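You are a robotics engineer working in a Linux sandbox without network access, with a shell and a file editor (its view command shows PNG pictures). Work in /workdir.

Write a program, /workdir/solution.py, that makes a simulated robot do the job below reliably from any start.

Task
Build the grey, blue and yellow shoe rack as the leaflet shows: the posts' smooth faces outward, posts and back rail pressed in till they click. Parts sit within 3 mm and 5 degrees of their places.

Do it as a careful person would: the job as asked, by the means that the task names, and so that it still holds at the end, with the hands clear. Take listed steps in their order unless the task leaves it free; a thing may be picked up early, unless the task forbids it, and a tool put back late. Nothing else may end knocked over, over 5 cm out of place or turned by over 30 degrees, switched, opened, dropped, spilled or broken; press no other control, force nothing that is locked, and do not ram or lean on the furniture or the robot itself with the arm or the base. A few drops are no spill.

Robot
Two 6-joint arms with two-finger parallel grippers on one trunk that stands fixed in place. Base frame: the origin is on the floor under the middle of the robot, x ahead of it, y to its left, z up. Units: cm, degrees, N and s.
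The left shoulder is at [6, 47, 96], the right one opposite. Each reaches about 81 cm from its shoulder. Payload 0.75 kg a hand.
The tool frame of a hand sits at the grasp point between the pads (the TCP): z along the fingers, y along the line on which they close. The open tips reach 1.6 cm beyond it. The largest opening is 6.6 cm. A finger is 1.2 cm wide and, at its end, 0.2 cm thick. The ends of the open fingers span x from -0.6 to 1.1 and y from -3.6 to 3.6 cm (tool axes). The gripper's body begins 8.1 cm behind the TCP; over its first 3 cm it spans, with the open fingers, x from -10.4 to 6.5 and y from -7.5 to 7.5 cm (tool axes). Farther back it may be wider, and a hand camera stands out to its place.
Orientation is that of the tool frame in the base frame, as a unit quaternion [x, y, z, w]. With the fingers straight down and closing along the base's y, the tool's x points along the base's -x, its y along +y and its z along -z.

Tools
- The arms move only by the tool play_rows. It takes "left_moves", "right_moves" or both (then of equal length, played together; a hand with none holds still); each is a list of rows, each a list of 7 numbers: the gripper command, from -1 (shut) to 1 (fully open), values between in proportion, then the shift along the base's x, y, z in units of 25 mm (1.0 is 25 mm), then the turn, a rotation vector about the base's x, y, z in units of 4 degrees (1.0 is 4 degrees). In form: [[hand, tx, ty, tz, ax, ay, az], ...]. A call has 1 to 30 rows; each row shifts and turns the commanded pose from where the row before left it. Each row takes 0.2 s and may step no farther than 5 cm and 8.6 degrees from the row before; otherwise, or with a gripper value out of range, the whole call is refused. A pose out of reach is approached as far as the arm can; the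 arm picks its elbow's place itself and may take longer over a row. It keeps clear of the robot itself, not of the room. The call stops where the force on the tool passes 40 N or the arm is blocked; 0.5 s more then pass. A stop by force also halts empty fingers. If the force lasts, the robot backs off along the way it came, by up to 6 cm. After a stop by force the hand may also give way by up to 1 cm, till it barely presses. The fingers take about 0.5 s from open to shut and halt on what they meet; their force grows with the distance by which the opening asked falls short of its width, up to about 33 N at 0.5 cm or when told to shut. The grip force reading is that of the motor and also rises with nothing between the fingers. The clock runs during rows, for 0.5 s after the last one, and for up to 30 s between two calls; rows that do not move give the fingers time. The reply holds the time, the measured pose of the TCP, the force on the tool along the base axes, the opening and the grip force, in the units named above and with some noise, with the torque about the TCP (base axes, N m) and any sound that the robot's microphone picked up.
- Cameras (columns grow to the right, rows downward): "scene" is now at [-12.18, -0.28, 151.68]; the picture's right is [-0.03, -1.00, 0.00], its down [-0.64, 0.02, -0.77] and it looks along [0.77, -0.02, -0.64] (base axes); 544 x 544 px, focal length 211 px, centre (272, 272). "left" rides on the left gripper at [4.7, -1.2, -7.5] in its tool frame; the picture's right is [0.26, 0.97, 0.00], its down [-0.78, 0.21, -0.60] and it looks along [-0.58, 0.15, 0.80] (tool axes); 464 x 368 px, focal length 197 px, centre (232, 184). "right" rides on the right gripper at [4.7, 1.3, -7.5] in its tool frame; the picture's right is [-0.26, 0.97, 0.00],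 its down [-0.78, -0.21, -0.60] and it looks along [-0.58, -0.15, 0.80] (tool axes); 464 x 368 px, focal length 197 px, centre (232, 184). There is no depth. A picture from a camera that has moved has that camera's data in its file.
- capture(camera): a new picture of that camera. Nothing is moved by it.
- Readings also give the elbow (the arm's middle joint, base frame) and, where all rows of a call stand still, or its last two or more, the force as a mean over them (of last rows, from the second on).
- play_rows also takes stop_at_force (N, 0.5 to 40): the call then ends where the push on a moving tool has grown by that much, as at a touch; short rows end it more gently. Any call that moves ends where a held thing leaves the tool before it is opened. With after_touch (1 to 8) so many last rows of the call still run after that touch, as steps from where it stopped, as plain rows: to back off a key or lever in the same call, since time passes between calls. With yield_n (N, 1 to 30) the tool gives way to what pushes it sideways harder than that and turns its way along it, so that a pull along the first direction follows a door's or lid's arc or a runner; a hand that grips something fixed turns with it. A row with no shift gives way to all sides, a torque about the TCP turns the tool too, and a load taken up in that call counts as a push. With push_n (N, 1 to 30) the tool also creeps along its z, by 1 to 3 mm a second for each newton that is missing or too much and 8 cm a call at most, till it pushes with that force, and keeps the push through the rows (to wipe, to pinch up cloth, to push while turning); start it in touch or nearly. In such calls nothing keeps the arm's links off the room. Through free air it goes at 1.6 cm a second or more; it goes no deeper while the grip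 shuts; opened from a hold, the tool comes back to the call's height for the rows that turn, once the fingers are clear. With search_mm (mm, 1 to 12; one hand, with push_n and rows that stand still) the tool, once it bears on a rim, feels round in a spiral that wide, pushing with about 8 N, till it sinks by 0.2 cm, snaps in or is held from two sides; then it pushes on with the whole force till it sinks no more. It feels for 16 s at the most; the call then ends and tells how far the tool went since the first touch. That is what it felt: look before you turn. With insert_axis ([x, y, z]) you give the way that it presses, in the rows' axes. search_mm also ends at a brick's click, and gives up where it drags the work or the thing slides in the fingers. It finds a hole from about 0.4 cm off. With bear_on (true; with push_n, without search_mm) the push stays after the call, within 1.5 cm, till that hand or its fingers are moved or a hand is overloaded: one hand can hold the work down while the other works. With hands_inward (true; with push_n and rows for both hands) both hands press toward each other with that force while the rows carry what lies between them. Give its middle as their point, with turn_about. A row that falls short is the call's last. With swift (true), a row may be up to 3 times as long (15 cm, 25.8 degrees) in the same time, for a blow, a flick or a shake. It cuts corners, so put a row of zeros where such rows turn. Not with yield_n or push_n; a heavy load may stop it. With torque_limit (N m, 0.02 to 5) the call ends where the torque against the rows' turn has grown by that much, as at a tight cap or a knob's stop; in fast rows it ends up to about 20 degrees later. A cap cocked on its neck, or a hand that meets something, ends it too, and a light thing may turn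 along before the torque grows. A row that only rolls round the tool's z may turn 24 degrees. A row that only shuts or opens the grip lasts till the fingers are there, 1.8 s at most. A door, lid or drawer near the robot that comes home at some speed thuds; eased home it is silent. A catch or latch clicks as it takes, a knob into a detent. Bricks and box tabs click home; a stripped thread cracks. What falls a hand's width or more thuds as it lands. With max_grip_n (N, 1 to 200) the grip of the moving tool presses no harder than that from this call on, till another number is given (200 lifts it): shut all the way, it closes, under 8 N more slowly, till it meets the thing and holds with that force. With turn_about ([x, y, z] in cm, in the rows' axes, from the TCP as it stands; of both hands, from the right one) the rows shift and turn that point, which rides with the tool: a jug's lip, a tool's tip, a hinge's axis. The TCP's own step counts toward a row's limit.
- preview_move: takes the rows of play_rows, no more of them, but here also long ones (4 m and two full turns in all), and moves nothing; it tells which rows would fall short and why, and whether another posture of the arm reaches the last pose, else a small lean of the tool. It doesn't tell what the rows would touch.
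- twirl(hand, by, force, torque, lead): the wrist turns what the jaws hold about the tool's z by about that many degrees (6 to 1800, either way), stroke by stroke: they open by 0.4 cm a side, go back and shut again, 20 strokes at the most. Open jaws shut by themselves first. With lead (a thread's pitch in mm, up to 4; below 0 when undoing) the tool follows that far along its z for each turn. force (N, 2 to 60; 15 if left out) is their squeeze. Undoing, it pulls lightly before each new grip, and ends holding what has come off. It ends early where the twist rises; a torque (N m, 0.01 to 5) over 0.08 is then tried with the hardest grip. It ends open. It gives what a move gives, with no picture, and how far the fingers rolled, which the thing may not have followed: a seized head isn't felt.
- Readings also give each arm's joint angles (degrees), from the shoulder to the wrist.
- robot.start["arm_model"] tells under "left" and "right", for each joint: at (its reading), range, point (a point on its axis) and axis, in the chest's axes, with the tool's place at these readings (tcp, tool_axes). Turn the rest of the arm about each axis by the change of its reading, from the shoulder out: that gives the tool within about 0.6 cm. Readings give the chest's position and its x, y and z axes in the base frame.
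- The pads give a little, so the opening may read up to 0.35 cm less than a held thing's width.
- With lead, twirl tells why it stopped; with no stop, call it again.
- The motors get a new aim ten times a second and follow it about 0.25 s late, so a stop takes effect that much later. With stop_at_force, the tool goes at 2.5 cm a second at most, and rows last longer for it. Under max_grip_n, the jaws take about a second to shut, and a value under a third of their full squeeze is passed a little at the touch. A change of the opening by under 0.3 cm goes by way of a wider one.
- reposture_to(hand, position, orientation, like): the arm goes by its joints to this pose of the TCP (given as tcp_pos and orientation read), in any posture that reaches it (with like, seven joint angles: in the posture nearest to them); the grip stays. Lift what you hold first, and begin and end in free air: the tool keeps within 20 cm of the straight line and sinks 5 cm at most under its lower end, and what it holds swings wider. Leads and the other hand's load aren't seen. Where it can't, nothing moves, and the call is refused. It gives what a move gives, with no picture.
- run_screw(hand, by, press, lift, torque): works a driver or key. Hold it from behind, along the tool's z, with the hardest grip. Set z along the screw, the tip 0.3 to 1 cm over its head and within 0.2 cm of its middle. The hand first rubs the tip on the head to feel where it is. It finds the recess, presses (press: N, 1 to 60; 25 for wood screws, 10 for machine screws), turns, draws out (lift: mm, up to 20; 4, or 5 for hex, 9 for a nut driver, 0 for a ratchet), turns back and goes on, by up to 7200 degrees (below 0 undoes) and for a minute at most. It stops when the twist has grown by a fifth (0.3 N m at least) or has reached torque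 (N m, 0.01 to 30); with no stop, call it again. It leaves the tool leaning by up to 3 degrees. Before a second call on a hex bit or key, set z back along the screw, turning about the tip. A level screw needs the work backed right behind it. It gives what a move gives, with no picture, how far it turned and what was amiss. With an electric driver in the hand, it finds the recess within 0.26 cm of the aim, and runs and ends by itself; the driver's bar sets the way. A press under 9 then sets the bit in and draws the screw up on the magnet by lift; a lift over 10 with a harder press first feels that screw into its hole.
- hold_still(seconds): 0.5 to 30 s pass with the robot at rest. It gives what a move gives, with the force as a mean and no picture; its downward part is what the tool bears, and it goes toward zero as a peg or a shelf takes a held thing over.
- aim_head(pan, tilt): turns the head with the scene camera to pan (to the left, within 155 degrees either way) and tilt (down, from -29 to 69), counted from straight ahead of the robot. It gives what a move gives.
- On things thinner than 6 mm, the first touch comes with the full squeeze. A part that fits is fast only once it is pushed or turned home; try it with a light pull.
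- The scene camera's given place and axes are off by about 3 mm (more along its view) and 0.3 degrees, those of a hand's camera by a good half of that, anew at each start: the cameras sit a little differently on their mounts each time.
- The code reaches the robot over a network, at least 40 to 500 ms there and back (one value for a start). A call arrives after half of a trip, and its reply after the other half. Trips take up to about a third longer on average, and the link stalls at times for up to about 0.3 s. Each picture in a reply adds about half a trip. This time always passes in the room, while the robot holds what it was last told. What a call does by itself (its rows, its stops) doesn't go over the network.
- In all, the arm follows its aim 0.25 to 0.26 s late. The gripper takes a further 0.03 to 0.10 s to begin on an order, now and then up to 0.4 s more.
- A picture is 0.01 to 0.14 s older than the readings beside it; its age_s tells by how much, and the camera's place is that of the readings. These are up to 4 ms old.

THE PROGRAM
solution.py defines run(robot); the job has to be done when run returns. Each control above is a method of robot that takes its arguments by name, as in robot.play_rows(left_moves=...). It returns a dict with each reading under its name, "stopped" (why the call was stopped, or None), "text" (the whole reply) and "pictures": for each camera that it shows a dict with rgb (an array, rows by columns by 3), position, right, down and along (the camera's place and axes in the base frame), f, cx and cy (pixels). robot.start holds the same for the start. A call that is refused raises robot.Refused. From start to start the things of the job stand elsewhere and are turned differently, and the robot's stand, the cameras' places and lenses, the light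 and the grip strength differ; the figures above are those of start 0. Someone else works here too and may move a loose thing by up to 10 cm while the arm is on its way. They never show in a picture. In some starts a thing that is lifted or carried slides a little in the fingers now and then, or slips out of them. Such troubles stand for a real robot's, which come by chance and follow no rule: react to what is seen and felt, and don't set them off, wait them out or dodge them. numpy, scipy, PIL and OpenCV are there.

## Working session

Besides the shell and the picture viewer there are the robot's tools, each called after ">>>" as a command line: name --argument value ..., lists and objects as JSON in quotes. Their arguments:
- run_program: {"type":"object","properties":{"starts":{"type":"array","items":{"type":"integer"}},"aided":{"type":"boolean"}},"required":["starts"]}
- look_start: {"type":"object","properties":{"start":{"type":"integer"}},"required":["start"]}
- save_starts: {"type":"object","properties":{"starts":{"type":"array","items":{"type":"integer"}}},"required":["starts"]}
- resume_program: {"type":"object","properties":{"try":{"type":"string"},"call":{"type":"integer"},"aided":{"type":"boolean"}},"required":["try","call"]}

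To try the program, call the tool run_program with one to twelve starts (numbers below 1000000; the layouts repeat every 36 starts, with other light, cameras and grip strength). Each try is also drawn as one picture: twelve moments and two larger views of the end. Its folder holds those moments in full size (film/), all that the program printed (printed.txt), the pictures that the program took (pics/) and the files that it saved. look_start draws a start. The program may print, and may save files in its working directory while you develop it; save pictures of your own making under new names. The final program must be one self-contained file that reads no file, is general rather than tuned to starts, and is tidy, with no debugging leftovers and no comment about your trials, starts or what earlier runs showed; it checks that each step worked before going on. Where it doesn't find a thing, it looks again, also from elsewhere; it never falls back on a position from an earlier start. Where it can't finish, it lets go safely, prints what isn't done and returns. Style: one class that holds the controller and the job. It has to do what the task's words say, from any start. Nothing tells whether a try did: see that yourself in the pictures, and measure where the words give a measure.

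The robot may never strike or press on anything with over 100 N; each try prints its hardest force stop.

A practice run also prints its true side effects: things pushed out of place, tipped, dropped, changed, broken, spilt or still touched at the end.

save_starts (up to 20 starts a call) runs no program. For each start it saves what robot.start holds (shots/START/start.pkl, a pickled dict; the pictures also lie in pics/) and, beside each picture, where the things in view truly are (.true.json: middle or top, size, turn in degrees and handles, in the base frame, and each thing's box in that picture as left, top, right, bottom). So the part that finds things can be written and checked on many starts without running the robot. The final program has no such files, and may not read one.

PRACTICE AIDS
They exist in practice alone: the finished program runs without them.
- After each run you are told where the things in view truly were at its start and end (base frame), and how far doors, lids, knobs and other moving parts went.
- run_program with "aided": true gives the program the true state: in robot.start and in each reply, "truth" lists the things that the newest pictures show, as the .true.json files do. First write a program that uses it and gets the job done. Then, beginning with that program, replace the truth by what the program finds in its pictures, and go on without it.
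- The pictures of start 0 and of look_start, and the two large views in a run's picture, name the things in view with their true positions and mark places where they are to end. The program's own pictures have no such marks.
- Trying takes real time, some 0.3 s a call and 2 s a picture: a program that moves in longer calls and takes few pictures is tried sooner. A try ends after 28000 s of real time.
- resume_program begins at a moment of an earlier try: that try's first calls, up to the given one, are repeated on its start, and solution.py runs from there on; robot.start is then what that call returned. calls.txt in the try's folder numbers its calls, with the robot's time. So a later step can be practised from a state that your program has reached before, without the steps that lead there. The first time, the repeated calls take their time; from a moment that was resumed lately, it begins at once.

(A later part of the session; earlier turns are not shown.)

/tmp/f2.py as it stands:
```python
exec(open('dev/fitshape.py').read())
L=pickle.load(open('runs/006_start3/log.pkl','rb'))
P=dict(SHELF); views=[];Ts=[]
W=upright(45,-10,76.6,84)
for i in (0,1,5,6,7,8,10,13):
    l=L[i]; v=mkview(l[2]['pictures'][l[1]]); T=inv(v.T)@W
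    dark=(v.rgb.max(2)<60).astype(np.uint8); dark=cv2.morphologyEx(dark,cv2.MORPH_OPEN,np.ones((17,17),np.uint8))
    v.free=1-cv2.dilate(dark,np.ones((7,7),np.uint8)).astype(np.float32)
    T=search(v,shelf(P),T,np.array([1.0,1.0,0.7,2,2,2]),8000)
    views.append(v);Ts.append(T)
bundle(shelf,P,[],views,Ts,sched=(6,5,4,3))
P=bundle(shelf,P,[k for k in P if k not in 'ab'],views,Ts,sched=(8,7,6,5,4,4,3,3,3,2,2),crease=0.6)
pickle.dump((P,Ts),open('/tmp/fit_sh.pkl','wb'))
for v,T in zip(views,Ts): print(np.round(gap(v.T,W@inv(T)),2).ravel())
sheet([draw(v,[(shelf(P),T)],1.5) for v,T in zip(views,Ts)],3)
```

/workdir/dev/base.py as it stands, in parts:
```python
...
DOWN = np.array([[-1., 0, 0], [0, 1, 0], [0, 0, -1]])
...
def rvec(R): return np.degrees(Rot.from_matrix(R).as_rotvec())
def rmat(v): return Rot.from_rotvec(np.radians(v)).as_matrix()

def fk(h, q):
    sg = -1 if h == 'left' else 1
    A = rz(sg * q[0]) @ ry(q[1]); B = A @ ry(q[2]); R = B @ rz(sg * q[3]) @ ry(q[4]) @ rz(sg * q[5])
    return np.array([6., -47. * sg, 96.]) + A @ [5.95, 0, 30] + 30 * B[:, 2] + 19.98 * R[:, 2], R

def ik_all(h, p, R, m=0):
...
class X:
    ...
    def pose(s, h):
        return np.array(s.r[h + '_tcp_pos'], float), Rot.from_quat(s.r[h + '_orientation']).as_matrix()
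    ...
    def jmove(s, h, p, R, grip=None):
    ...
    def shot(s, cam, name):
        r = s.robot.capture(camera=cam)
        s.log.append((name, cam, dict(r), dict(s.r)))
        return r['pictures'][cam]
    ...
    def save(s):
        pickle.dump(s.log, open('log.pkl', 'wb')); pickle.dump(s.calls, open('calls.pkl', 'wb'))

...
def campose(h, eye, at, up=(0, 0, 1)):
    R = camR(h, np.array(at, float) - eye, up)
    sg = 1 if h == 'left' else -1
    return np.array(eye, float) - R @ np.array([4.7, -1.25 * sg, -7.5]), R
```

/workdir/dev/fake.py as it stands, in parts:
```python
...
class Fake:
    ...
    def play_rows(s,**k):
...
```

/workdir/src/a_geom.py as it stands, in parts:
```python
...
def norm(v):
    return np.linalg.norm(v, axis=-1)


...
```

View /tmp/m.png

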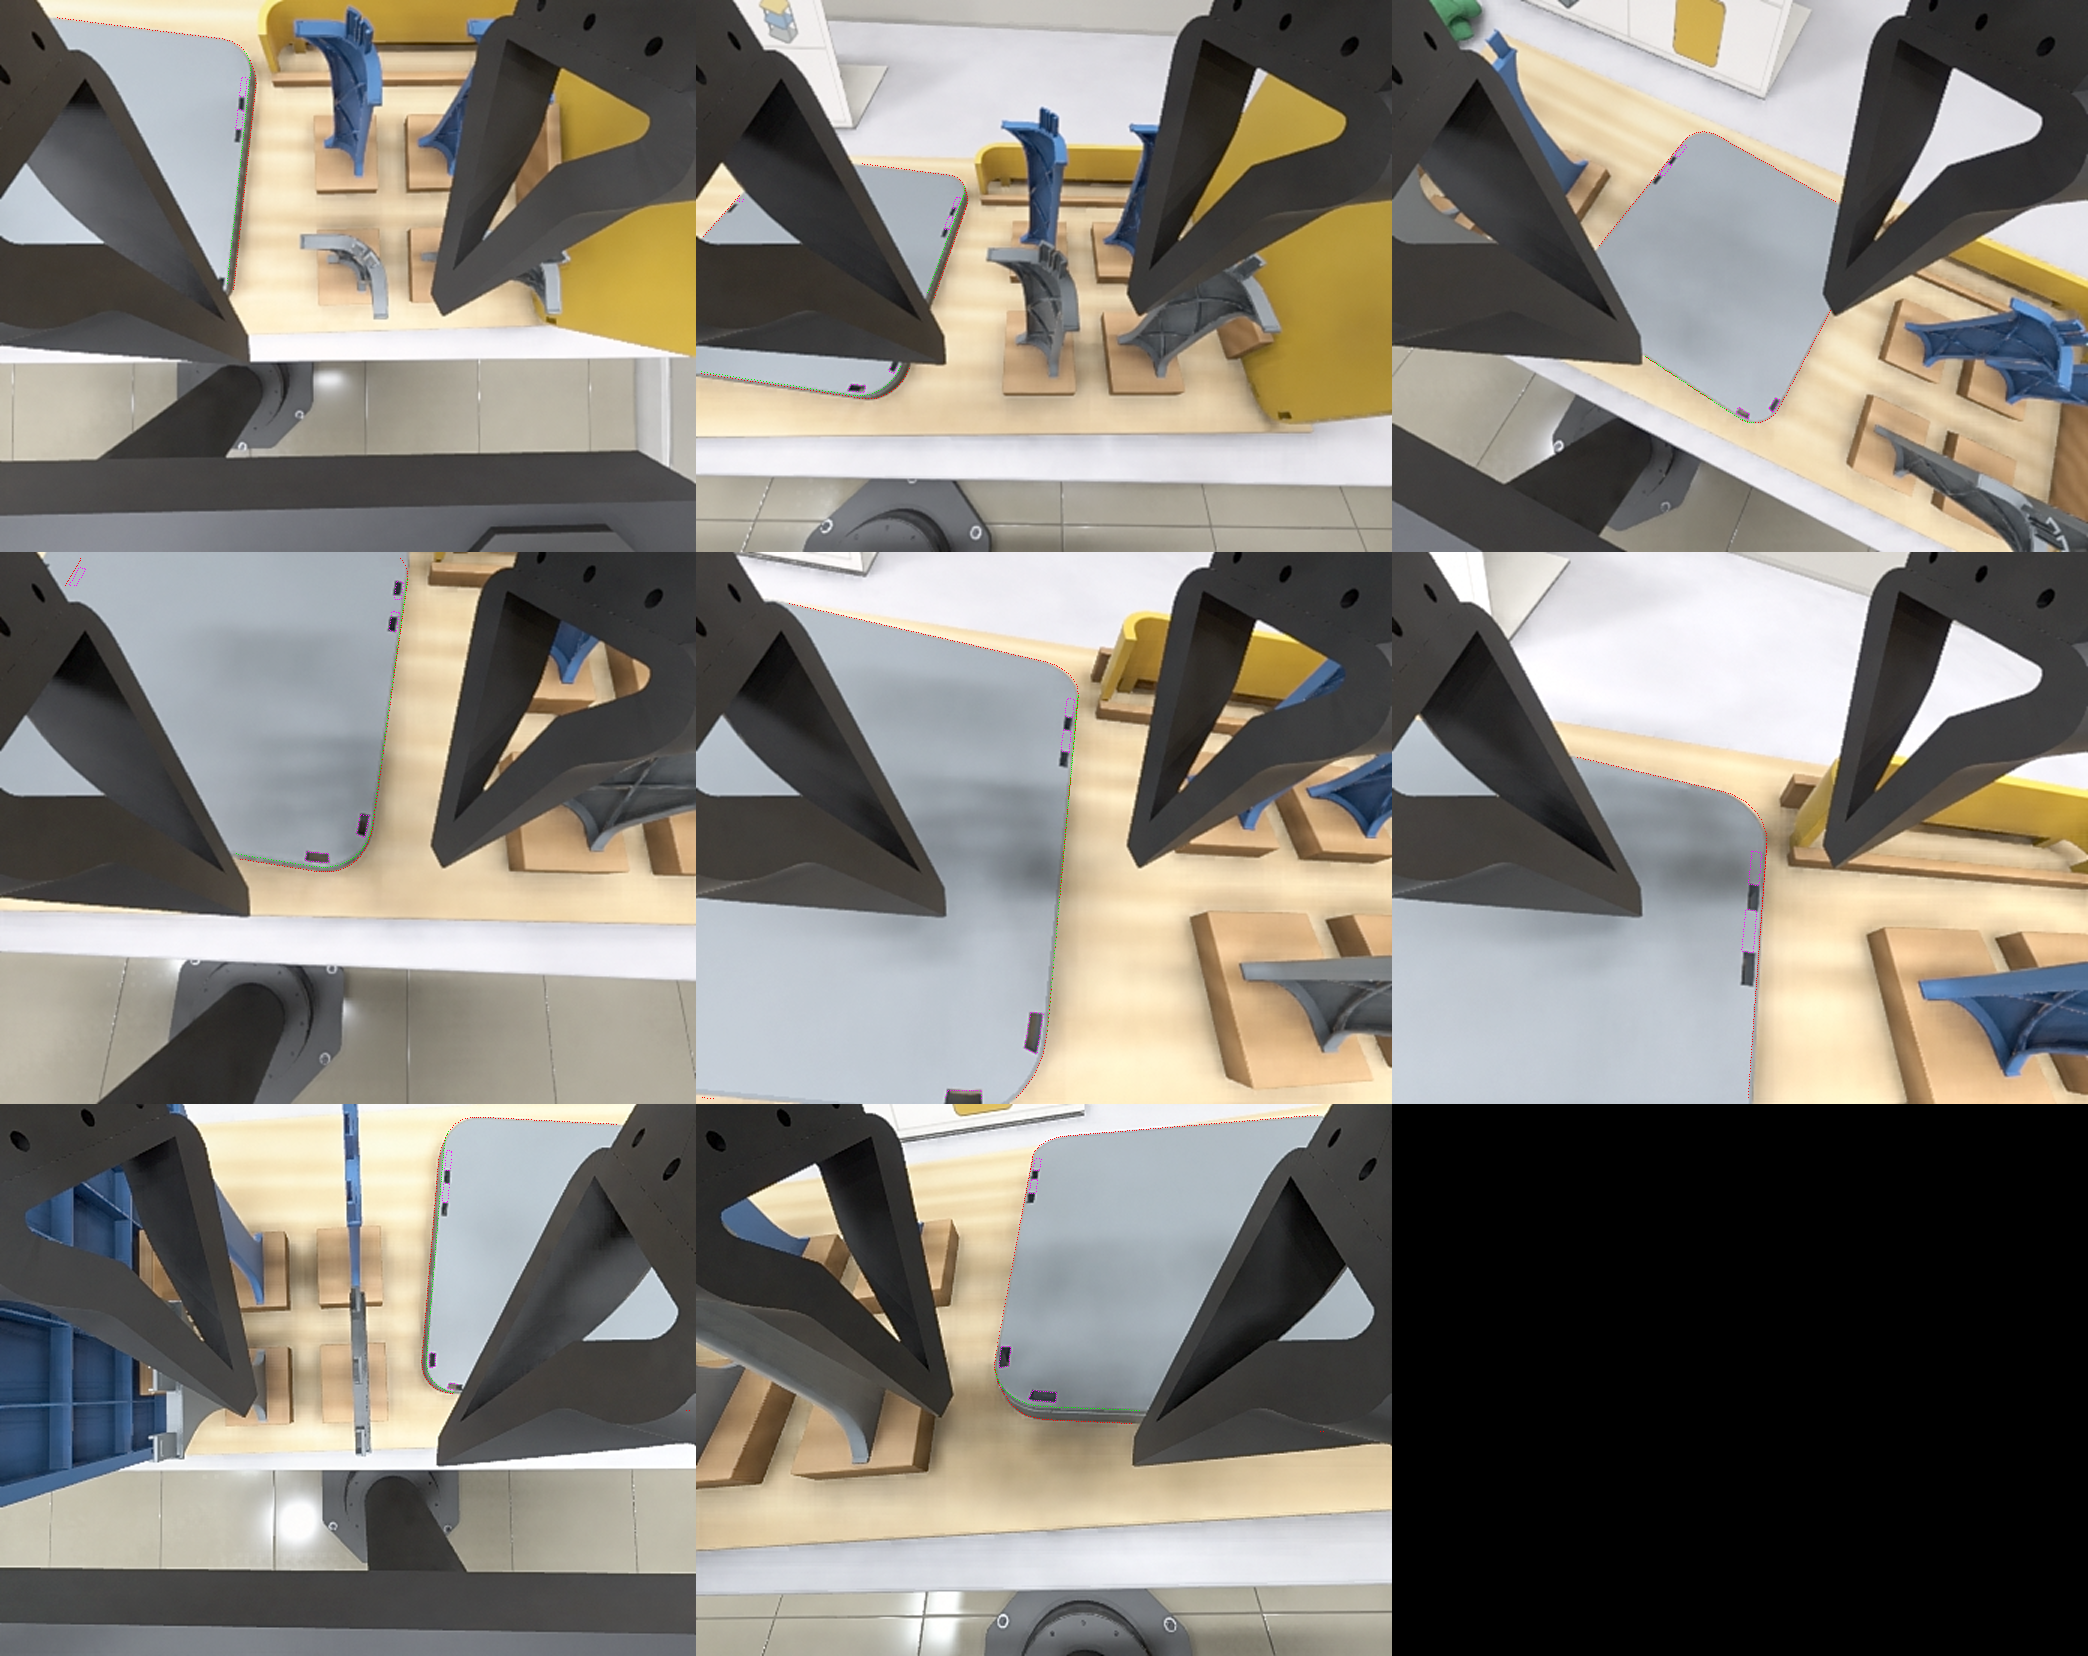

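```bash
cd /workdir; sed -i 's/^P=dict(SHELF);/P=dict(SHELF,hy=-5.6,cw=0.72,d0=0.3,R=2.9);/' /tmp/f2.py; python3 /tmp/f2.py; python3 - <<'E'
import json,glob,numpy as np
for n in range(36):
    try: T=json.load(open(f'/workdir/shots/{n}/pics/000_scene.true.json'))['things']
    except: continue
    b=[t for t in T if t['name']=='rack parts board'][0]; g=[t for t in T if t['name']=='grey rack shelf'][0]
    bc=np.array(b['centre'][:2]); s=f"{n:2d} B{bc} {b['yaw']+90:+.0f} G{np.round(np.array(g['centre'][:2])-bc,0)} {g['yaw']:.0f} z{g['centre'][2]}"
    for t in T:
        if t['name']=='yellow back rail':
            d=np.array(t['centre'][:2])-bc
            if np.linalg.norm(d-(10.2,-26.5))>2 or t['tilt']>3: s+=f" | RAIL {t['centre']} y{t['yaw']:.0f} t{t['tilt']}"
        if 'corner post' in t['name'] and (t['tilt']>2 or abs(t['centre'][2]-83.1)>0.2): s+=f" | {t['name'][0]} {t['centre']} t{t['tilt']}"
    print(s)
E
```

```text
rms 0.23959063929467414 inl 0.9423298731257209
{}
rms 0.1816229098200198 inl 0.9309012875536481
{'R': (2.807, 0.017), 'sz': (0.422, 0.046), 'si': (0.082, 0.006), 'cs': (2.176, 0.012), 'cw': (0.71, 0.007), 'd0': (0.318, 0.007), 'd1': (0.827, 0.007), 'hy': (-5.511, 0.024), 'hs': (1.557, 0.01), 'hw': (0.624, 0.008)}
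[-0.35  0.81  0.06 -2.9  -0.9   0.29]
[-0.03 -0.02  0.28 -1.37  0.01  0.53]
[-0.27  0.14  0.05 -1.39 -1.03 -0.14]
[-0.26 -0.14  0.   -0.28 -0.85  1.11]
[-0.2   0.24  0.12 -1.09 -0.45  0.61]
[-0.15  0.29 -0.06 -1.65 -0.8   0.23]
[-0.47 -0.57 -0.17  1.97 -1.98 -1.83]
[-0.53 -0.45 -0.4   1.54 -2.48 -2.4 ]
 0 B[52.9 -1.6] +0 G[-6.  3.] -99 z75.7 | g [44.3, -15.8, 76.8] t90 | b [63.0, -13.9, 75.5] t87 | RAIL [49.0, -53.1, 77.0] y-6 t0
 1 B[50.5  3. ] +0 G[-3.  5.] 91 z75.7 | g [39.0, -33.0, 76.8] t90 | b [40.1, -12.2, 76.8] t90 | RAIL [74.0, -18.6, 77.0] y84 t0
 2 B[50.1 -4.5] -1 G[ 0. -0.] -91 z75.7 | b [38.2, -40.6, 76.8] t90
 3 B[ 45.1 -11.5] +1 G[-0.  2.] 84 z75.7
 4 B[51.1  3.6] -1 G[2. 2.] -86 z75.7 | g [41.1, -11.3, 76.8] t90 | b [40.3, -19.4, 78.5] t90
 5 B[45.5  3. ] +0 G[0. 2.] -85 z75.7 | b [43.9, -33.3, 82.9] t12 | RAIL [61.7, -30.2, 76.7] y89 t90
 7 B[45.5 -7. ] +0 G[0. 0.] -90 z75.7 | g [62.6, -25.4, 78.0] t107 | RAIL [70.5, -24.7, 77.0] y114 t0
 8 B[45.8 -0.8] -1 G[1. 3.] -87 z75.7 | g [39.5, -10.3, 78.5] t90 | g [36.2, -36.3, 76.9] t90 | b [46.2, -9.1, 78.5] t90 | RAIL [52.6, -25.7, 77.9] y82 t0
 9 B[47.7 -5.5] -1 G[-7. -1.] 178 z75.7 | b [48.0, -27.7, 76.4] t89 | b [35.7, -40.7, 76.8] t90 | RAIL [67.9, -27.3, 76.2] y-80 t98
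10 B[50.5 -7. ] +0 G[1. 4.] 91 z75.7 | g [46.9, -18.3, 78.1] t79 | g [45.8, -37.4, 78.5] t90 | b [34.3, -22.9, 76.8] t90 | RAIL [74.3, -25.1, 77.0] y82 t0
11 B[51.   9.9] +0 G[7. 6.] -177 z75.7 | g [42.6, 3.0, 75.1] t88 | g [43.9, -26.2, 82.9] t14 | RAIL [72.2, -21.5, 76.2] y-100 t97
12 B[46.6 -0.1] +2 G[1. 4.] -173 z75.7 | g [37.7, -16.2, 76.9] t90 | b [47.6, -21.3, 83.3] t9 | b [45.0, -29.8, 78.5] t90
13 B[44.6 -9.2] +0 G[-5. -2.] -91 z75.7 | RAIL [65.2, -39.3, 75.8] y-95 t90
14 B[47.5  0. ] +2 G[-5.  2.] 12 z75.7 | RAIL [46.9, -53.3, 77.0] y-2 t0
15 B[50.5 -6.2] -1 G[3. 3.] -94 z75.7 | g [46.7, -19.4, 76.8] t90 | RAIL [52.6, -56.6, 77.0] y5 t0
16 B[52.3 -1.4] +0 G[0. 0.] -90 z75.7 | b [32.6, -3.9, 75.9] t90
17 B[44.2  9. ] +0 G[-4.  5.] -176 z75.7
19 B[50.5 -7. ] +0 G[1. 2.] 171 z75.7 | g [53.7, -43.2, 77.6] t83 | b [49.1, -42.0, 78.1] t100 | RAIL [77.8, -31.2, 77.0] y62 t0
20 B[47.3 -9.3] -2 G[-6.  1.] 91 z75.7 | b [43.0, -23.6, 76.8] t90 | b [46.5, -39.0, 78.5] t90 | RAIL [63.8, -40.2, 76.7] y92 t90
21 B[45.5 -2. ] +0 G[7. 0.] -5 z75.7 | g [36.3, -37.6, 82.8] t19 | b [45.9, -16.1, 75.9] t87 | RAIL [76.1, -18.7, 77.0] y109 t0
22 B[ 47.5 -11.8] +2 G[-2.  3.] 92 z75.7 | g [55.6, -48.9, 78.2] t77 | b [39.5, -27.8, 76.9] t90 | b [55.2, -36.6, 78.1] t90 | RAIL [65.1, -30.9, 76.7] y91 t90
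23 B[ 45.5 -12. ] +0 G[8. 3.] 92 z75.7 | b [26.4, -44.4, 75.9] t90
24 B[46.4 -5.5] +1 G[-4.  4.] -170 z75.7
25 B[52.7 -6.3] +3 G[0. 0.] -87 z75.7 | g [37.1, -32.1, 77.1] t97 | g [34.9, -40.3, 76.8] t90 | b [54.2, -34.6, 78.5] t90 | b [44.1, -42.6, 77.7] t81
26 B[52.3 -6.2] +1 G[5. 4.] -169 z75.7 | g [43.7, -21.1, 76.8] t90 | g [73.0, -35.9, 75.9] t90 | b [37.0, -15.1, 76.8] t90
27 B[46.8 -6.2] +3 G[0. 0.] -87 z75.7 | b [46.3, -42.2, 82.9] t15
28 B[45.5 -7. ] +0 G[3. 4.] 8 z75.7 | b [46.4, -36.9, 78.5] t90 | RAIL [64.3, -38.5, 76.3] y90 t74
29 B[47.8 -1.3] -2 G[2. 4.] 101 z75.7 | g [33.2, -35.9, 76.9] t89 | b [37.3, -36.7, 77.9] t91
30 B[47.7 -9.8] +1 G[-6.  1.] 90 z75.7 | b [42.6, -19.9, 78.5] t90
31 B[ 45.  -10.3] +0 G[-6.  2.] 88 z75.7 | g [42.0, -47.0, 83.0] t9 | b [34.4, -25.4, 78.5] t90 | RAIL [69.7, -29.8, 77.0] y91 t0
32 B[53.1 -4.1] +0 G[0. 4.] 95 z75.7 | g [60.9, -40.2, 82.9] t13 | b [48.7, -54.7, 75.9] t90 | RAIL [75.2, -34.7, 76.2] y-107 t98
33 B[48.   9.1] -1 G[0. 0.] -91 z75.7 | RAIL [64.2, -22.5, 77.9] y99 t0
34 B[43.6  5.2] -2 G[0. 0.] -92 z75.7 | b [33.4, -30.2, 76.8] t90
35 B[55.5 -2. ] +0 G[-3.  2.] 110 z75.7 | RAIL [76.6, -30.3, 75.8] y-89 t90
```

```bash
cd /workdir; cat > /tmp/fr.py <<'E'
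exec(open('dev/base.py').read())
import sys
for run in sys.argv[1:]:
  C=pickle.load(open(run+'/calls.pkl','rb'))
  for h in ('left','right'):
    r=C[0][1]; p=np.array(r[h+'_tcp_pos']); R=Rot.from_quat(r[h+'_orientation']).as_matrix()
    ql=np.delete(np.array(r[h+'_joint angles']),2)
    print(run,h); n=0
    for a,r in C[1:]:
        if h+'_moves' not in a: continue
        for row in a[h+'_moves']:
            p0,R0=p,R
            p=p+2.5*np.array(row[1:4]); R=rmat(4*np.array(row[4:]))@R
        q=np.delete(np.array(r[h+'_joint angles']),2)
        if r['stopped']: p=np.array(r[h+'_tcp_pos']); R=Rot.from_quat(r[h+'_orientation']).as_matrix(); continue
        try:
            qc=min(ik_all(h,p,R),key=lambda x:np.abs(x-q).sum()); qp=min(ik_all(h,p0,R0),key=lambda x:np.abs(x-q).sum())
            qm=min(ik_all(h,np.array(r[h+'_tcp_pos']),Rot.from_quat(r[h+'_orientation']).as_matrix()),key=lambda x:np.abs(x-q).sum())
        except ValueError: continue
        n+=1
        if n<16: print('q',q.round(0),'last',(qc-qp).round(1),'cmd-q',(qc-qm).round(2),'rd',np.abs(qm-q).max().round(2))
E
python3 /tmp/fr.py runs/010_start5; python3 -c "
import pickle
C=pickle.load(open('/workdir/runs/010_start5/calls.pkl','rb')); print(C[3][1]['text']); print(C[3][1].keys())"
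```

```text
runs/010_start5 left
q [38.  3. 98. -0. 79. 38.] last [ 4.1 -0.8  3.1 -0.1 -2.6  4.1] cmd-q [ 0.07 -0.38  0.1   0.39 -0.17  0.34] rd 0.12
q [ 38.   9. 112.  -0.  59.  38.] last [ 0.   2.5  2.5  0.  -5.   0. ] cmd-q [ 0.04  1.35 -0.41  0.55 -0.15 -0.01] rd 0.14
q [ 38.   9. 112.  -0.  59.  38.] last [0. 0. 0. 0. 0. 0.] cmd-q [ 0.08  1.18 -0.5   0.28  0.    0.05] rd 0.08
q [ 38.   6. 108.  -0.  68.  38.] last [ 0.  -0.7 -1.1  0.   1.8  0. ] cmd-q [ 0.02  0.09 -1.41  0.28  0.53  0.02] rd 0.11
q [ 42.   8.  73.  -0. 100.  42.] last [ 0.8  1.7 -7.4  0.   5.7  0.8] cmd-q [ 0.44  0.32 -0.55  0.24  0.32  0.59] rd 0.06
q [ 32.  16. 104. 107.  62. -34.] last [-0.7  0.5  1.9  6.3 -2.2 -4.6] cmd-q [-0.49  0.44  0.08  0.15  1.17 -0.91] rd 0.09
q [ 32.  16. 104. 105.  61.  58.] last [0.  0.  0.  0.  0.  6.9] cmd-q [-0.42  0.34  0.01  2.31  1.91 -2.25] rd 0.22
q [ 32.  16. 104. 106.  61.  12.] last [ 0.   0.   0.   0.   0.  -6.4] cmd-q [-0.36  0.35  0.06  1.18  2.19 -2.11] rd 0.09
q [ 32.  16. 104. 108.  62. -34.] last [ 0.   0.   0.   0.   0.  -6.4] cmd-q [-0.35  0.35 -0.24 -0.39  1.46 -0.8 ] rd 0.18
q [ 32.  16. 104. 108.  63. -79.] last [ 0.   0.   0.   0.   0.  -6.4] cmd-q [-0.36 -0.08 -0.37 -0.7   0.11 -0.3 ] rd 0.1
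q [  32.   17.  104.  107.   64. -124.] last [ 0.   0.   0.   0.   0.  -6.4] cmd-q [-0.29 -0.53 -0.12  0.01 -0.62 -0.94] rd 0.06
q [  32.   17.  104.  106.   64. -167.] last [ 0.   0.   0.   0.   0.  -6.4] cmd-q [ 0.09 -0.66  0.74  1.63 -1.19 -2.18] rd 0.2
q [  32.   17.  103.  105.   64. -175.] last [ 0.   0.   0.   0.   0.  -6.4] cmd-q [  0.14  -0.69   1.03   2.42  -1.02 320.47] rd 0.13
q [ 32.  17. 104. 108.  63. -88.] last [0.  0.  0.  0.  0.  6.9] cmd-q [  0.09  -0.7    0.15  -0.73  -0.26 -36.4 ] rd 0.17
q [ 32.  16. 105. 108.  61.   2.] last [0.  0.  0.  0.  0.  6.9] cmd-q [ -0.07  -0.25  -0.45  -0.17   2.1  -37.13] rd 0.1
runs/010_start5 right
q [ 58. -17.  95.  -0. 101.  58.] last [ 0.7 -4.   1.  -0.   2.9  0.8] cmd-q [-0.34 -0.67  1.77  0.21 -0.56 -0.41] rd 0.14
q [ 74.  11. 111.  55. -48.  31.] last [ 0.8  1.4  0.7  2.6 -7.1 -1.2] cmd-q [ 0.08 -0.31  1.05 -0.59  0.13  0.78] rd 0.15
q [ 61.   7. 118.  40. -42.  43.] last [-4.8 -1.3  1.8 -6.3  2.2  4.9] cmd-q [-0.63 -1.5   1.07 -1.85  0.52  1.7 ] rd 0.13
q [ 75.   8. 117.  55. -50.  32.] last [ 4.7  0.9 -1.2  5.  -2.8 -3.5] cmd-q [ 0.03 -0.1  -0.1  -0.3   0.16  0.54] rd 0.08
q [ 75.  11. 112.  56. -49.  31.] last [-0.7  3.5 -5.   0.4  1.3 -1.2] cmd-q [-0.66  0.08 -0.1  -0.95  0.64  1.01] rd 0.08
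q [ 61.   7. 118.  40. -42.  43.] last [-4.8 -1.3  1.8 -6.3  2.2  4.9] cmd-q [-0.63 -1.13  0.99 -2.18  0.27  2.11] rd 0.16
q [ 75.   7. 117.  55. -49.  32.] last [ 4.7  0.9 -1.2  5.  -2.8 -3.5] cmd-q [-0.09 -0.07  0.12 -0.62  0.18  0.97] rd 0.18
q [ 75.  11. 112.  56. -48.  31.] last [-0.7  3.5 -5.   0.4  1.3 -1.2] cmd-q [-0.45 -0.09  0.02 -0.76  0.45  0.89] rd 0.12
q [ 61.   7. 118.  40. -42.  43.] last [-4.8 -1.3  1.8 -6.3  2.2  4.9] cmd-q [-0.59 -1.37  1.01 -1.85  0.45  1.73] rd 0.2
q [ 75.   8. 117.  55. -50.  32.] last [ 4.7  0.9 -1.2  5.  -2.8 -3.5] cmd-q [ 0.04 -0.13  0.   -0.2   0.21  0.45] rd 0.07
q [ 75.  11. 112.  55. -49.  31.] last [-0.7  3.5 -5.   0.4  1.3 -1.2] cmd-q [-0.54 -0.29 -0.06 -0.34  0.8   0.41] rd 0.1
q [ 61.   7. 118.  40. -42.  43.] last [-4.8 -1.3  1.8 -6.3  2.2  4.9] cmd-q [-0.61 -1.51  1.07 -1.79  0.59  1.62] rd 0.1
q [ 75.   7. 117.  55. -50.  32.] last [ 4.7  0.9 -1.2  5.  -2.8 -3.5] cmd-q [ 0.08 -0.06  0.   -0.21  0.14  0.5 ] rd 0.17
q [ 75.  11. 112.  55. -49.  31.] last [-0.7  3.5 -5.   0.4  1.3 -1.2] cmd-q [-0.38 -0.04 -0.28 -0.26  0.6   0.41] rd 0.12
q [ 61.   7. 118.  40. -42.  43.] last [-4.8 -1.3  1.8 -6.3  2.2  4.9] cmd-q [-0.62 -1.2   0.87 -1.75  0.63  1.57] rd 0.13
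time_s: 5.2
left_tcp_pos: [35.0, 24.64, 89.68]
left_orientation: [0.002, 1.0, -0.001, 0.008]
left_ft_force: [2.6, 0.1, 2.8]
left_wrist_torque: [0.12, 0.01, -0.1]
left_width: 3.3
left_gripper_force: 0.1
left_joint angles: [37.8, 8.7, 0.0, 111.5, -0.5, 59.0, 37.8]
left_elbow: [14.46, 40.51, 124.68]
right_tcp_pos: [20.1, -24.64, 112.57]
right_orientation: [0.001, 1.0, 0.003, 0.003]
right_ft_force: [4.2, 3.4, 2.4]
right_wrist_torque: [0.12, 0.01, 0.06]
right_width: 6.61
right_gripper_force: 0.1
right_joint angles: [57.8, -17.0, 0.0, 95.2, -0.1, 101.4, 57.8]
right_elbow: [4.61, -49.61, 126.29]
left joints allow a turn about the tool's z of: [210.0, -130.0]
chest position: [-0.01, 0.0, 96.01]
chest axes: [[1.0, 0.0, 0.0], [0.0, 1.0, 0.0], [0.0, 0.0, 1.0]]
head pan, tilt: [2.8, 42.8]
dict_keys(['stopped', 'text', 'time_s', 'left_tcp_pos', 'left_orientation', 'left_ft_force', 'left_wrist_torque', 'left_width', 'left_gripper_force', 'left_joint angles', 'left_elbow', 'right_tcp_pos', 'right_orientation', 'right_ft_force', 'right_wrist_torque', 'right_width', 'right_gripper_force', 'right_joint angles', 'right_elbow', "left joints allow a turn about the tool's z of", 'chest position', 'chest axes', 'head pan, tilt', 'truth', 'pictures'])
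```

```bash
cd /workdir; cat > dev/e5.py <<'E'
def both(x, Q):
    rows = {}
    for h in Q:
        p0, R0 = x.cmd[h]; rows[h + '_moves'] = []
        for q in Q[h]:
            p, R = fk(h, q); rows[h + '_moves'].append([x.g[h], *map(float, (p - p0) / 2.5), *map(float, rvec(R @ R0.T) / 4)]); p0, R0 = p, R
        x.cmd[h] = (p0, R0)
    x.r = x.robot.play_rows(**rows); x.calls.append((rows, x.r))
def qm(x, h):
    return min(ik_all(h, *x.pose(h)), key=lambda q: np.abs(q - x.q(h)).sum())
def run(robot):
    x = X(robot)
    g = np.array([t for t in robot.start['truth'] if t['name'] == 'grey rack shelf'][0]['centre'])
    H = ('left', 'right')
    x.jmove('right', [22, -24, 108], DOWN)
    x.jmove('left', *campose('left', g + [-12, 17, 24], g + [0, 3, 0]))
    x.jmove('right', *campose('right', g + [-10, -19, 22], g + [0, -3, 0]))
    q0 = {h: min(ik_all(h, *x.cmd[h]), key=lambda q: np.abs(q - x.q(h)).sum()) for h in H}
    D = []
    def rec(tag, d, pic):
        D.append((tag, d, x.r['time_s'], {h: qm(x, h) - q0[h] for h in H}, {h: x.r[h + '_ft_force'] for h in H}, len(x.log)))
        if pic:
            for h in H: x.shot(h, tag)
    both(x, {h: [q0[h] - 1, q0[h] - 2, q0[h] - 1.5] for h in H}); rec('a', -1.5, False)
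    seq = list(np.arange(-1.25, 1.51, 0.25)) + list(np.arange(1.25, -1.51, -0.25))
    for i, d in enumerate(seq):
        both(x, {h: [q0[h] + d] for h in H}); rec('loop', d, i % 3 == 2)
    for k in range(3):
        x.r = robot.hold_still(seconds=2); rec('wait', -1.5, False)
    for sg in (1, -1):
        both(x, {h: [q0[h] + sg * 2, q0[h] + sg * 2, q0[h]] for h in H}); rec('from%d' % sg, 0, True)
        for k in range(3):
            x.r = robot.hold_still(seconds=2); rec('wait', 0, False)
    for sg in (1, -1):
        for rep in (1, 2):
            A = [sg * a * (-1) ** i for i, a in enumerate(np.arange(1.2, 0.05, -0.12)) for _ in range(rep)] + [0]
            both(x, {h: [q0[h] + a for a in A] for h in H}); rec('dither%d %d' % (sg, rep), 0, rep == 1)
    pickle.dump(D, open('D.pkl', 'wb')); x.save()
E
cat dev/base.py dev/e5.py > solution.py; sed -n 1,5p /dev/null; python3 - <<'E'
exec(open('/workdir/dev/base.py').read())
g=np.array([43.6,5.2,75.7])
for h,e,a in (('left',[-12,17,24],[0,3,0]),('right',[-10,-19,22],[0,-3,0])):
    p,R=campose(h,g+e,g+a); print(p,R[:,2],ik_all(h,p,R))
E
```

```text
[34.85 18.46 92.26] [ 0.01 -0.01 -1.  ] [array([ 44.79,  13.24,  99.51,  -0.24,  66.52, -19.38])]
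[36.47 -9.28 90.54] [ 0.04  0.05 -1.  ] [array([ 50.99,  26.63,  82.19,   0.21,  67.39, -21.93])]
```

```bash
cd /workdir; sed -i 's/\[-10, -19, 22\]/[-11, -19, 26]/' dev/e5.py; cat dev/base.py dev/e5.py > solution.py
```

```text
(no output)
```

>>> run_program --starts '[34]' --aided true

```text
start 34: the program crashed; ended at 36 s after 48 calls; force stops 0; side effects: none; picture: runs/011_start34/film.png
truly, at the start (base frame, cm): grey rack shelf middle [44.1, 5.2, 75.7], turned -92.0 degrees; grey corner post middle [31.2, -14.8, 83.1], turned -92.0 degrees; grey corner post middle [30.9, -23.8, 83.1], turned -92.0 degrees; grey side post middle [34.0, 27.0, 83.1], turned -92.0 degrees; grey side post middle [34.4, 36.0, 83.1], turned -92.0 degrees; blue rack shelf middle [41.3, 45.8, 88.0], turned -2.0 degrees; blue corner post middle [42.2, -15.2, 83.1], turned -92.0 degrees; blue corner post middle [33.4, -30.2, 76.8], turned 88.0 degrees; blue side post middle [45.0, 26.5, 83.1], turned -92.0 degrees; blue side post middle [45.4, 35.5, 83.1], turned -92.0 degrees; yellow rack shelf middle [38.0, -35.1, 88.0], turned -2.0 degrees; yellow back rail middle [52.7, -21.7, 77.9], turned -92.0 degrees; rack parts board middle [43.6, 5.2, 76.9], turned -92.0 degrees
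truly, at the end (base frame, cm): grey rack shelf middle [44.1, 5.2, 75.7], turned -92.0 degrees; grey corner post middle [31.2, -14.8, 83.1], turned -92.0 degrees; grey corner post middle [30.9, -23.8, 83.1], turned -92.0 degrees; grey side post middle [34.0, 27.0, 83.1], turned -92.0 degrees; grey side post middle [34.4, 36.0, 83.1], turned -92.0 degrees; blue rack shelf middle [41.3, 45.8, 88.0], turned -2.0 degrees; blue corner post middle [42.2, -15.2, 83.1], turned -92.0 degrees; blue corner post middle [33.4, -30.2, 76.8], turned 88.0 degrees; blue side post middle [45.0, 26.5, 83.1], turned -92.0 degrees; blue side post middle [45.4, 35.5, 83.1], turned -92.0 degrees; yellow rack shelf middle [38.0, -35.1, 88.0], turned -2.0 degrees; yellow back rail middle [52.7, -21.7, 77.9], turned -92.0 degrees; rack parts board middle [43.6, 5.2, 76.9], turned -92.0 degrees; shoe rack leaflet middle [77.4, 31.2, 87.3], turned -86.0 degrees; green football shirt middle [34.6, 59.7, 77.0], its own corners (two of the hem, then the upper outer ends) [[31.1, 60.8, 74.1], [32.1, 66.6, 74.2], [30.2, 62.9, 76.3], [38.1, 59.7, 74.1]], the middle of its top edge [38.0, 66.0, 74.2], 21% lying open
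right to [ 22. -24. 108.] err [0.14 0.42 0.78] [ 0.6 -0.3  0.3] F [3.3, 4.1, 2.6] J [ 55.3 -14.4 100.2   0.2  93.6  55. ]
left to [35.4 18.5 92.3] err [0.21 0.24 0.4 ] [-0.7  0.8  0.8] F [1.7, -0.2, 3.3] J [ 43.4  13.6  98.2   0.8  67.6 -20.4]
right to [35.9 -9.8 94.2] err [-0.35 -0.36  0.38] [ 0.1  1.8 -0.2] F [-6.8, -7.5, -1.5] J [ 50.8  25.4  76.2   1.1  79.6 -19.6]
Traceback (most recent call last):
  File "solution.py", line 138, in run
    both(x, {h: [q0[h] + sg * 2, q0[h] + sg * 2, q0[h]] for h in H}); rec('from%d' % sg, 0, True)
    ~~~~^^^^^^^^^^^^^^^^^^^^^^^^^^^^^^^^^^^^^^^^^^^^^^^^^^^^^^^^^^^^
  File "solution.py", line 115, in both
    x.r = x.robot.play_rows(**rows); x.calls.append((rows, x.r))
          ~~~~~~~~~~~~~~~~~^^^^^^^^
Refused: row 1 steps farther than a row can; nothing moved
```

```bash
cd /workdir; sed -i 's/\[q0\[h\] + sg \* 2, q0\[h\] + sg \* 2, q0\[h\]\]/[q0[h], q0[h] + sg * 1.8, q0[h] + sg * 1.8, q0[h]]/; s/np.arange(1.2, 0.05, -0.12)/np.arange(1.0, 0.05, -0.1)/' dev/e5.py; cat dev/base.py dev/e5.py > solution.py
```

```text
(no output)
```

>>> run_program --starts '[34]' --aided true

```text
start 34: the program ran to its end; ended at 70 s after 67 calls; force stops 0; side effects: none; picture: runs/012_start34/film.png
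truly, at the start (base frame, cm): grey rack shelf middle [44.1, 5.2, 75.7], turned -92.0 degrees; grey corner post middle [31.2, -14.8, 83.1], turned -92.0 degrees; grey corner post middle [30.9, -23.8, 83.1], turned -92.0 degrees; grey side post middle [34.0, 27.0, 83.1], turned -92.0 degrees; grey side post middle [34.4, 36.0, 83.1], turned -92.0 degrees; blue rack shelf middle [41.3, 45.8, 88.0], turned -2.0 degrees; blue corner post middle [42.2, -15.2, 83.1], turned -92.0 degrees; blue corner post middle [33.4, -30.2, 76.8], turned 88.0 degrees; blue side post middle [45.0, 26.5, 83.1], turned -92.0 degrees; blue side post middle [45.4, 35.5, 83.1], turned -92.0 degrees; yellow rack shelf middle [38.0, -35.1, 88.0], turned -2.0 degrees; yellow back rail middle [52.7, -21.7, 77.9], turned -92.0 degrees; rack parts board middle [43.6, 5.2, 76.9], turned -92.0 degrees
truly, at the end (base frame, cm): grey rack shelf middle [44.1, 5.2, 75.7], turned -92.0 degrees; grey corner post middle [31.2, -14.8, 83.1], turned -92.0 degrees; grey corner post middle [30.9, -23.8, 83.1], turned -92.0 degrees; grey side post middle [34.0, 27.0, 83.1], turned -92.0 degrees; grey side post middle [34.4, 36.0, 83.1], turned -92.0 degrees; blue rack shelf middle [41.3, 45.8, 88.0], turned -2.0 degrees; blue corner post middle [42.2, -15.2, 83.1], turned -92.0 degrees; blue corner post middle [33.4, -30.2, 76.8], turned 88.0 degrees; blue side post middle [45.0, 26.5, 83.1], turned -92.0 degrees; blue side post middle [45.4, 35.5, 83.1], turned -92.0 degrees; yellow rack shelf middle [38.0, -35.1, 88.0], turned -2.0 degrees; yellow back rail middle [52.7, -21.7, 77.9], turned -92.0 degrees; rack parts board middle [43.6, 5.2, 76.9], turned -92.0 degrees; green football shirt middle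 [34.6, 59.7, 77.0], its own corners (two of the hem, then the upper outer ends) [[31.1, 60.8, 74.1], [32.1, 66.6, 74.2], [30.2, 62.9, 76.3], [38.1, 59.7, 74.1]], the middle of its top edge [38.0, 66.0, 74.2], 21% lying open; shoe rack leaflet middle [77.4, 31.2, 87.3], turned -86.0 degrees
right to [ 22. -24. 108.] err [0.14 0.42 0.78] [ 0.6 -0.3  0.3] F [3.3, 4.1, 2.6] J [ 55.3 -14.4 100.2   0.2  93.6  55. ]
left to [35.4 18.5 92.3] err [0.21 0.24 0.4 ] [-0.7  0.8  0.8] F [1.7, -0.2, 3.3] J [ 43.4  13.6  98.2   0.8  67.6 -20.4]
right to [35.9 -9.8 94.2] err [-0.35 -0.36  0.38] [ 0.1  1.8 -0.2] F [-6.8, -7.5, -1.5] J [ 50.8  25.4  76.2   1.1  79.6 -19.6]
```

```bash
cd /workdir; cat > /tmp/a5.py <<'E'
exec(open('dev/fitshape.py').read())
np.set_printoptions(precision=2,suppress=True,linewidth=200,sign=' ',floatmode='fixed')
D=pickle.load(open('runs/012_start34/D.pkl','rb'))
for tag,d,t,q,f,n in D: print('%-10s %5.2f %5.1f'%(tag,d,t),q['left']-d,q['right']-d,np.array(f['left']))
E
python3 /tmp/a5.py
```

```text
a          -1.50   8.3 [-0.57  0.71  0.27  1.08  0.16 -0.98] [-0.57  1.15 -0.96  1.25  1.67 -0.80] [ 1.10 -1.20 -2.20]
loop       -1.25   9.0 [-0.82  0.46 -0.00  1.04  0.37 -1.22] [-0.85  0.91 -1.25  1.28  1.62 -1.12] [ 4.00 -1.60 -0.60]
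loop       -1.00  10.0 [-0.92  0.17 -0.04  1.07  0.13 -1.36] [-0.83  0.65 -1.47  1.36  1.74 -1.17] [ 3.70 -1.70  1.00]
loop       -0.75  10.8 [-0.99 -0.06 -0.05  1.04  0.17 -1.42] [-1.01  0.36 -1.70  1.51  1.64 -1.42] [ 1.90 -1.60  2.00]
loop       -0.50  11.7 [-0.94 -0.29  0.18  1.00 -0.04 -1.29] [-0.98  0.14 -1.60  1.40  1.57 -1.58] [ 2.10 -1.10  2.00]
loop       -0.25  12.4 [-1.07 -0.25 -0.06  1.08  0.40 -1.29] [-0.91  0.27 -1.81  1.40  1.89 -1.23] [-0.60  2.60  1.10]
loop        0.00  13.3 [-0.81 -0.53  0.27  0.91  0.05 -1.07] [-0.84 -0.07 -1.17  1.39  1.25 -1.38] [ 0.60 -0.30  0.90]
loop        0.25  14.2 [-0.90 -0.51  0.05  0.98  0.37 -1.27] [-1.01  0.19 -1.62  1.45  1.79 -1.18] [ 0.10  1.20  1.90]
loop        0.50  15.2 [-0.90 -0.36 -0.07  0.88  0.85 -1.17] [-0.63  0.09 -1.36  1.29  1.56 -0.82] [-1.40  2.30  1.00]
loop        0.75  16.0 [-1.03 -0.60  0.09  1.05  0.33 -1.48] [-0.85 -0.00 -1.45  1.28  1.39 -1.10] [ 1.50 -0.60  2.50]
loop        1.00  16.9 [-0.94 -0.39 -0.21  1.02  0.56 -1.22] [-0.89  0.03 -1.54  1.26  1.48 -1.34] [-0.10  1.70  1.80]
loop        1.25  17.7 [-0.66 -0.57 -0.09  0.76  0.21 -0.84] [-0.80  0.10 -1.57  1.20  1.58 -0.95] [ 0.60  1.60  2.80]
loop        1.50  18.4 [-0.83 -0.65  0.16  0.74  0.18 -0.95] [-0.87 -0.01 -1.37  1.30  1.46 -1.09] [ 1.40 -0.50  2.50]
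loop        1.25  19.4 [-0.60 -0.37  0.42  1.25  0.46 -0.82] [-0.56  0.38 -1.11  1.42  1.49 -0.76] [-1.40  1.30  0.60]
loop        1.00  20.1 [-0.31 -0.08  0.56  1.05  0.52 -0.68] [-0.36  0.59 -0.81  1.40  1.69 -0.60] [-2.20  1.50 -1.10]
loop        0.75  20.9 [-0.20  0.12  0.73  1.19  0.45 -0.62] [-0.39  0.85 -0.56  1.58  1.36 -0.54] [-2.60  1.50 -2.10]
loop        0.50  21.8 [-0.32  0.42  0.77  1.31  0.42 -0.69] [-0.36  1.12 -0.68  1.50  1.69 -0.37] [-1.00  0.30 -3.10]
loop        0.25  22.7 [-0.16  0.50  0.72  1.30  0.60 -0.52] [-0.41  1.29 -0.43  1.41  1.41 -0.76] [ 0.80 -2.10 -4.00]
loop        0.00  23.4 [-0.11  0.43  0.87  1.14  0.66 -0.87] [-0.54  1.29 -0.50  1.73  1.26 -0.75] [-0.70 -1.30 -4.30]
loop       -0.25  24.4 [-0.12  0.61  0.81  1.19  0.39 -0.90] [-0.35  1.63 -0.67  1.55  1.60 -0.46] [ 0.40 -1.40 -3.50]
loop       -0.50  25.1 [-0.01  0.80  0.51  1.31  0.69 -0.74] [-0.43  1.54 -0.87  1.68  1.84 -0.93] [ 0.90 -1.90 -3.90]
loop       -0.75  25.9 [ 0.18  0.84  0.60  1.03  0.60 -0.50] [-0.44  1.54 -0.94  1.83  1.86 -0.92] [ 0.70 -1.10 -3.60]
loop       -1.00  26.8 [ 0.00  0.58  0.63  1.27  0.29 -0.68] [-0.48  1.71 -1.15  1.71  2.15 -0.88] [ 1.50 -3.00 -1.60]
loop       -1.25  27.6 [-0.36  0.64  0.59  1.46  0.57 -1.01] [-0.43  1.65 -1.01  1.76  2.05 -0.80] [-0.10 -0.70 -4.10]
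loop       -1.50  28.4 [-0.31  0.48  0.89  1.49  0.64 -1.20] [-0.45  1.47 -1.05  1.81  1.77 -0.62] [ 0.60 -1.40 -3.80]
wait       -1.50  31.1 [-0.30  0.43  0.76  1.33  0.61 -1.13] [-0.49  1.44 -1.10  1.78  1.74 -0.72] [ 1.90 -1.00 -3.50]
wait       -1.50  33.6 [-0.38  0.44  0.61  1.46  0.73 -1.26] [-0.49  1.37 -1.08  1.75  1.68 -0.56] [-0.80  0.00 -2.80]
wait       -1.50  36.2 [-0.38  0.31  0.68  1.41  0.56 -1.24] [-0.51  1.28 -1.05  1.72  1.63 -0.57] [ 0.90 -1.00 -2.00]
from1       0.00  37.6 [-0.39  0.64  0.86  1.31  0.66 -0.75] [-0.51  1.42 -0.81  1.64  1.95 -0.53] [-0.30 -0.50 -3.20]
wait        0.00  40.3 [-0.38  0.58  0.73  1.17  0.76 -0.74] [-0.56  1.39 -0.98  1.54  1.81 -0.56] [ 0.30 -2.50 -2.30]
wait        0.00  42.9 [-0.48  0.45  0.78  1.36  0.57 -0.91] [-0.60  1.34 -1.01  1.62  1.75 -0.78] [ 1.30 -1.90 -2.90]
wait        0.00  45.5 [-0.45  0.41  0.73  1.21  0.57 -0.83] [-0.56  1.32 -1.11  1.47  1.79 -0.70] [ 1.20 -2.30 -2.00]
from-1      0.00  47.0 [-1.14 -0.82  0.51  1.16  0.06 -1.49] [-1.10  0.62 -2.35  1.36  2.11 -1.71] [ 0.00  0.60  1.60]
wait        0.00  49.8 [-0.99 -0.68  0.50  1.11  0.28 -1.26] [-1.11  0.68 -2.36  1.42  2.27 -1.63] [-0.10  1.30  1.90]
wait        0.00  52.3 [-0.91 -0.67  0.55  0.98  0.25 -1.30] [-1.02  0.74 -2.36  1.31  2.24 -1.52] [-1.20  1.50  0.60]
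wait        0.00  54.9 [-0.90 -0.68  0.60  0.98  0.20 -1.28] [-0.97  0.83 -2.43  1.23  2.36 -1.46] [-0.50  2.20  1.20]
dither1 1   0.00  57.6 [-0.32 -0.10  0.67  1.16  0.34 -0.93] [-0.87  0.85 -1.01  1.42  1.58 -1.16] [-2.80  1.00 -1.80]
dither1 2   0.00  62.7 [-0.58  0.16  0.77  1.13 -0.13 -1.29] [-0.65  0.43 -1.00  1.41  1.51 -0.87] [ 3.40 -3.30 -0.60]
dither-1 1  0.00  65.5 [-0.54  0.10  0.48  1.01  0.24 -0.93] [-0.54  0.60 -1.63  1.48  2.20 -0.83] [ 1.00  0.00 -0.90]
dither-1 2  0.00  70.4 [-0.42  0.11  0.63  1.20  0.39 -1.15] [-0.53  0.68 -1.15  1.48  1.63 -0.83] [-2.90  2.40 -2.40]
```

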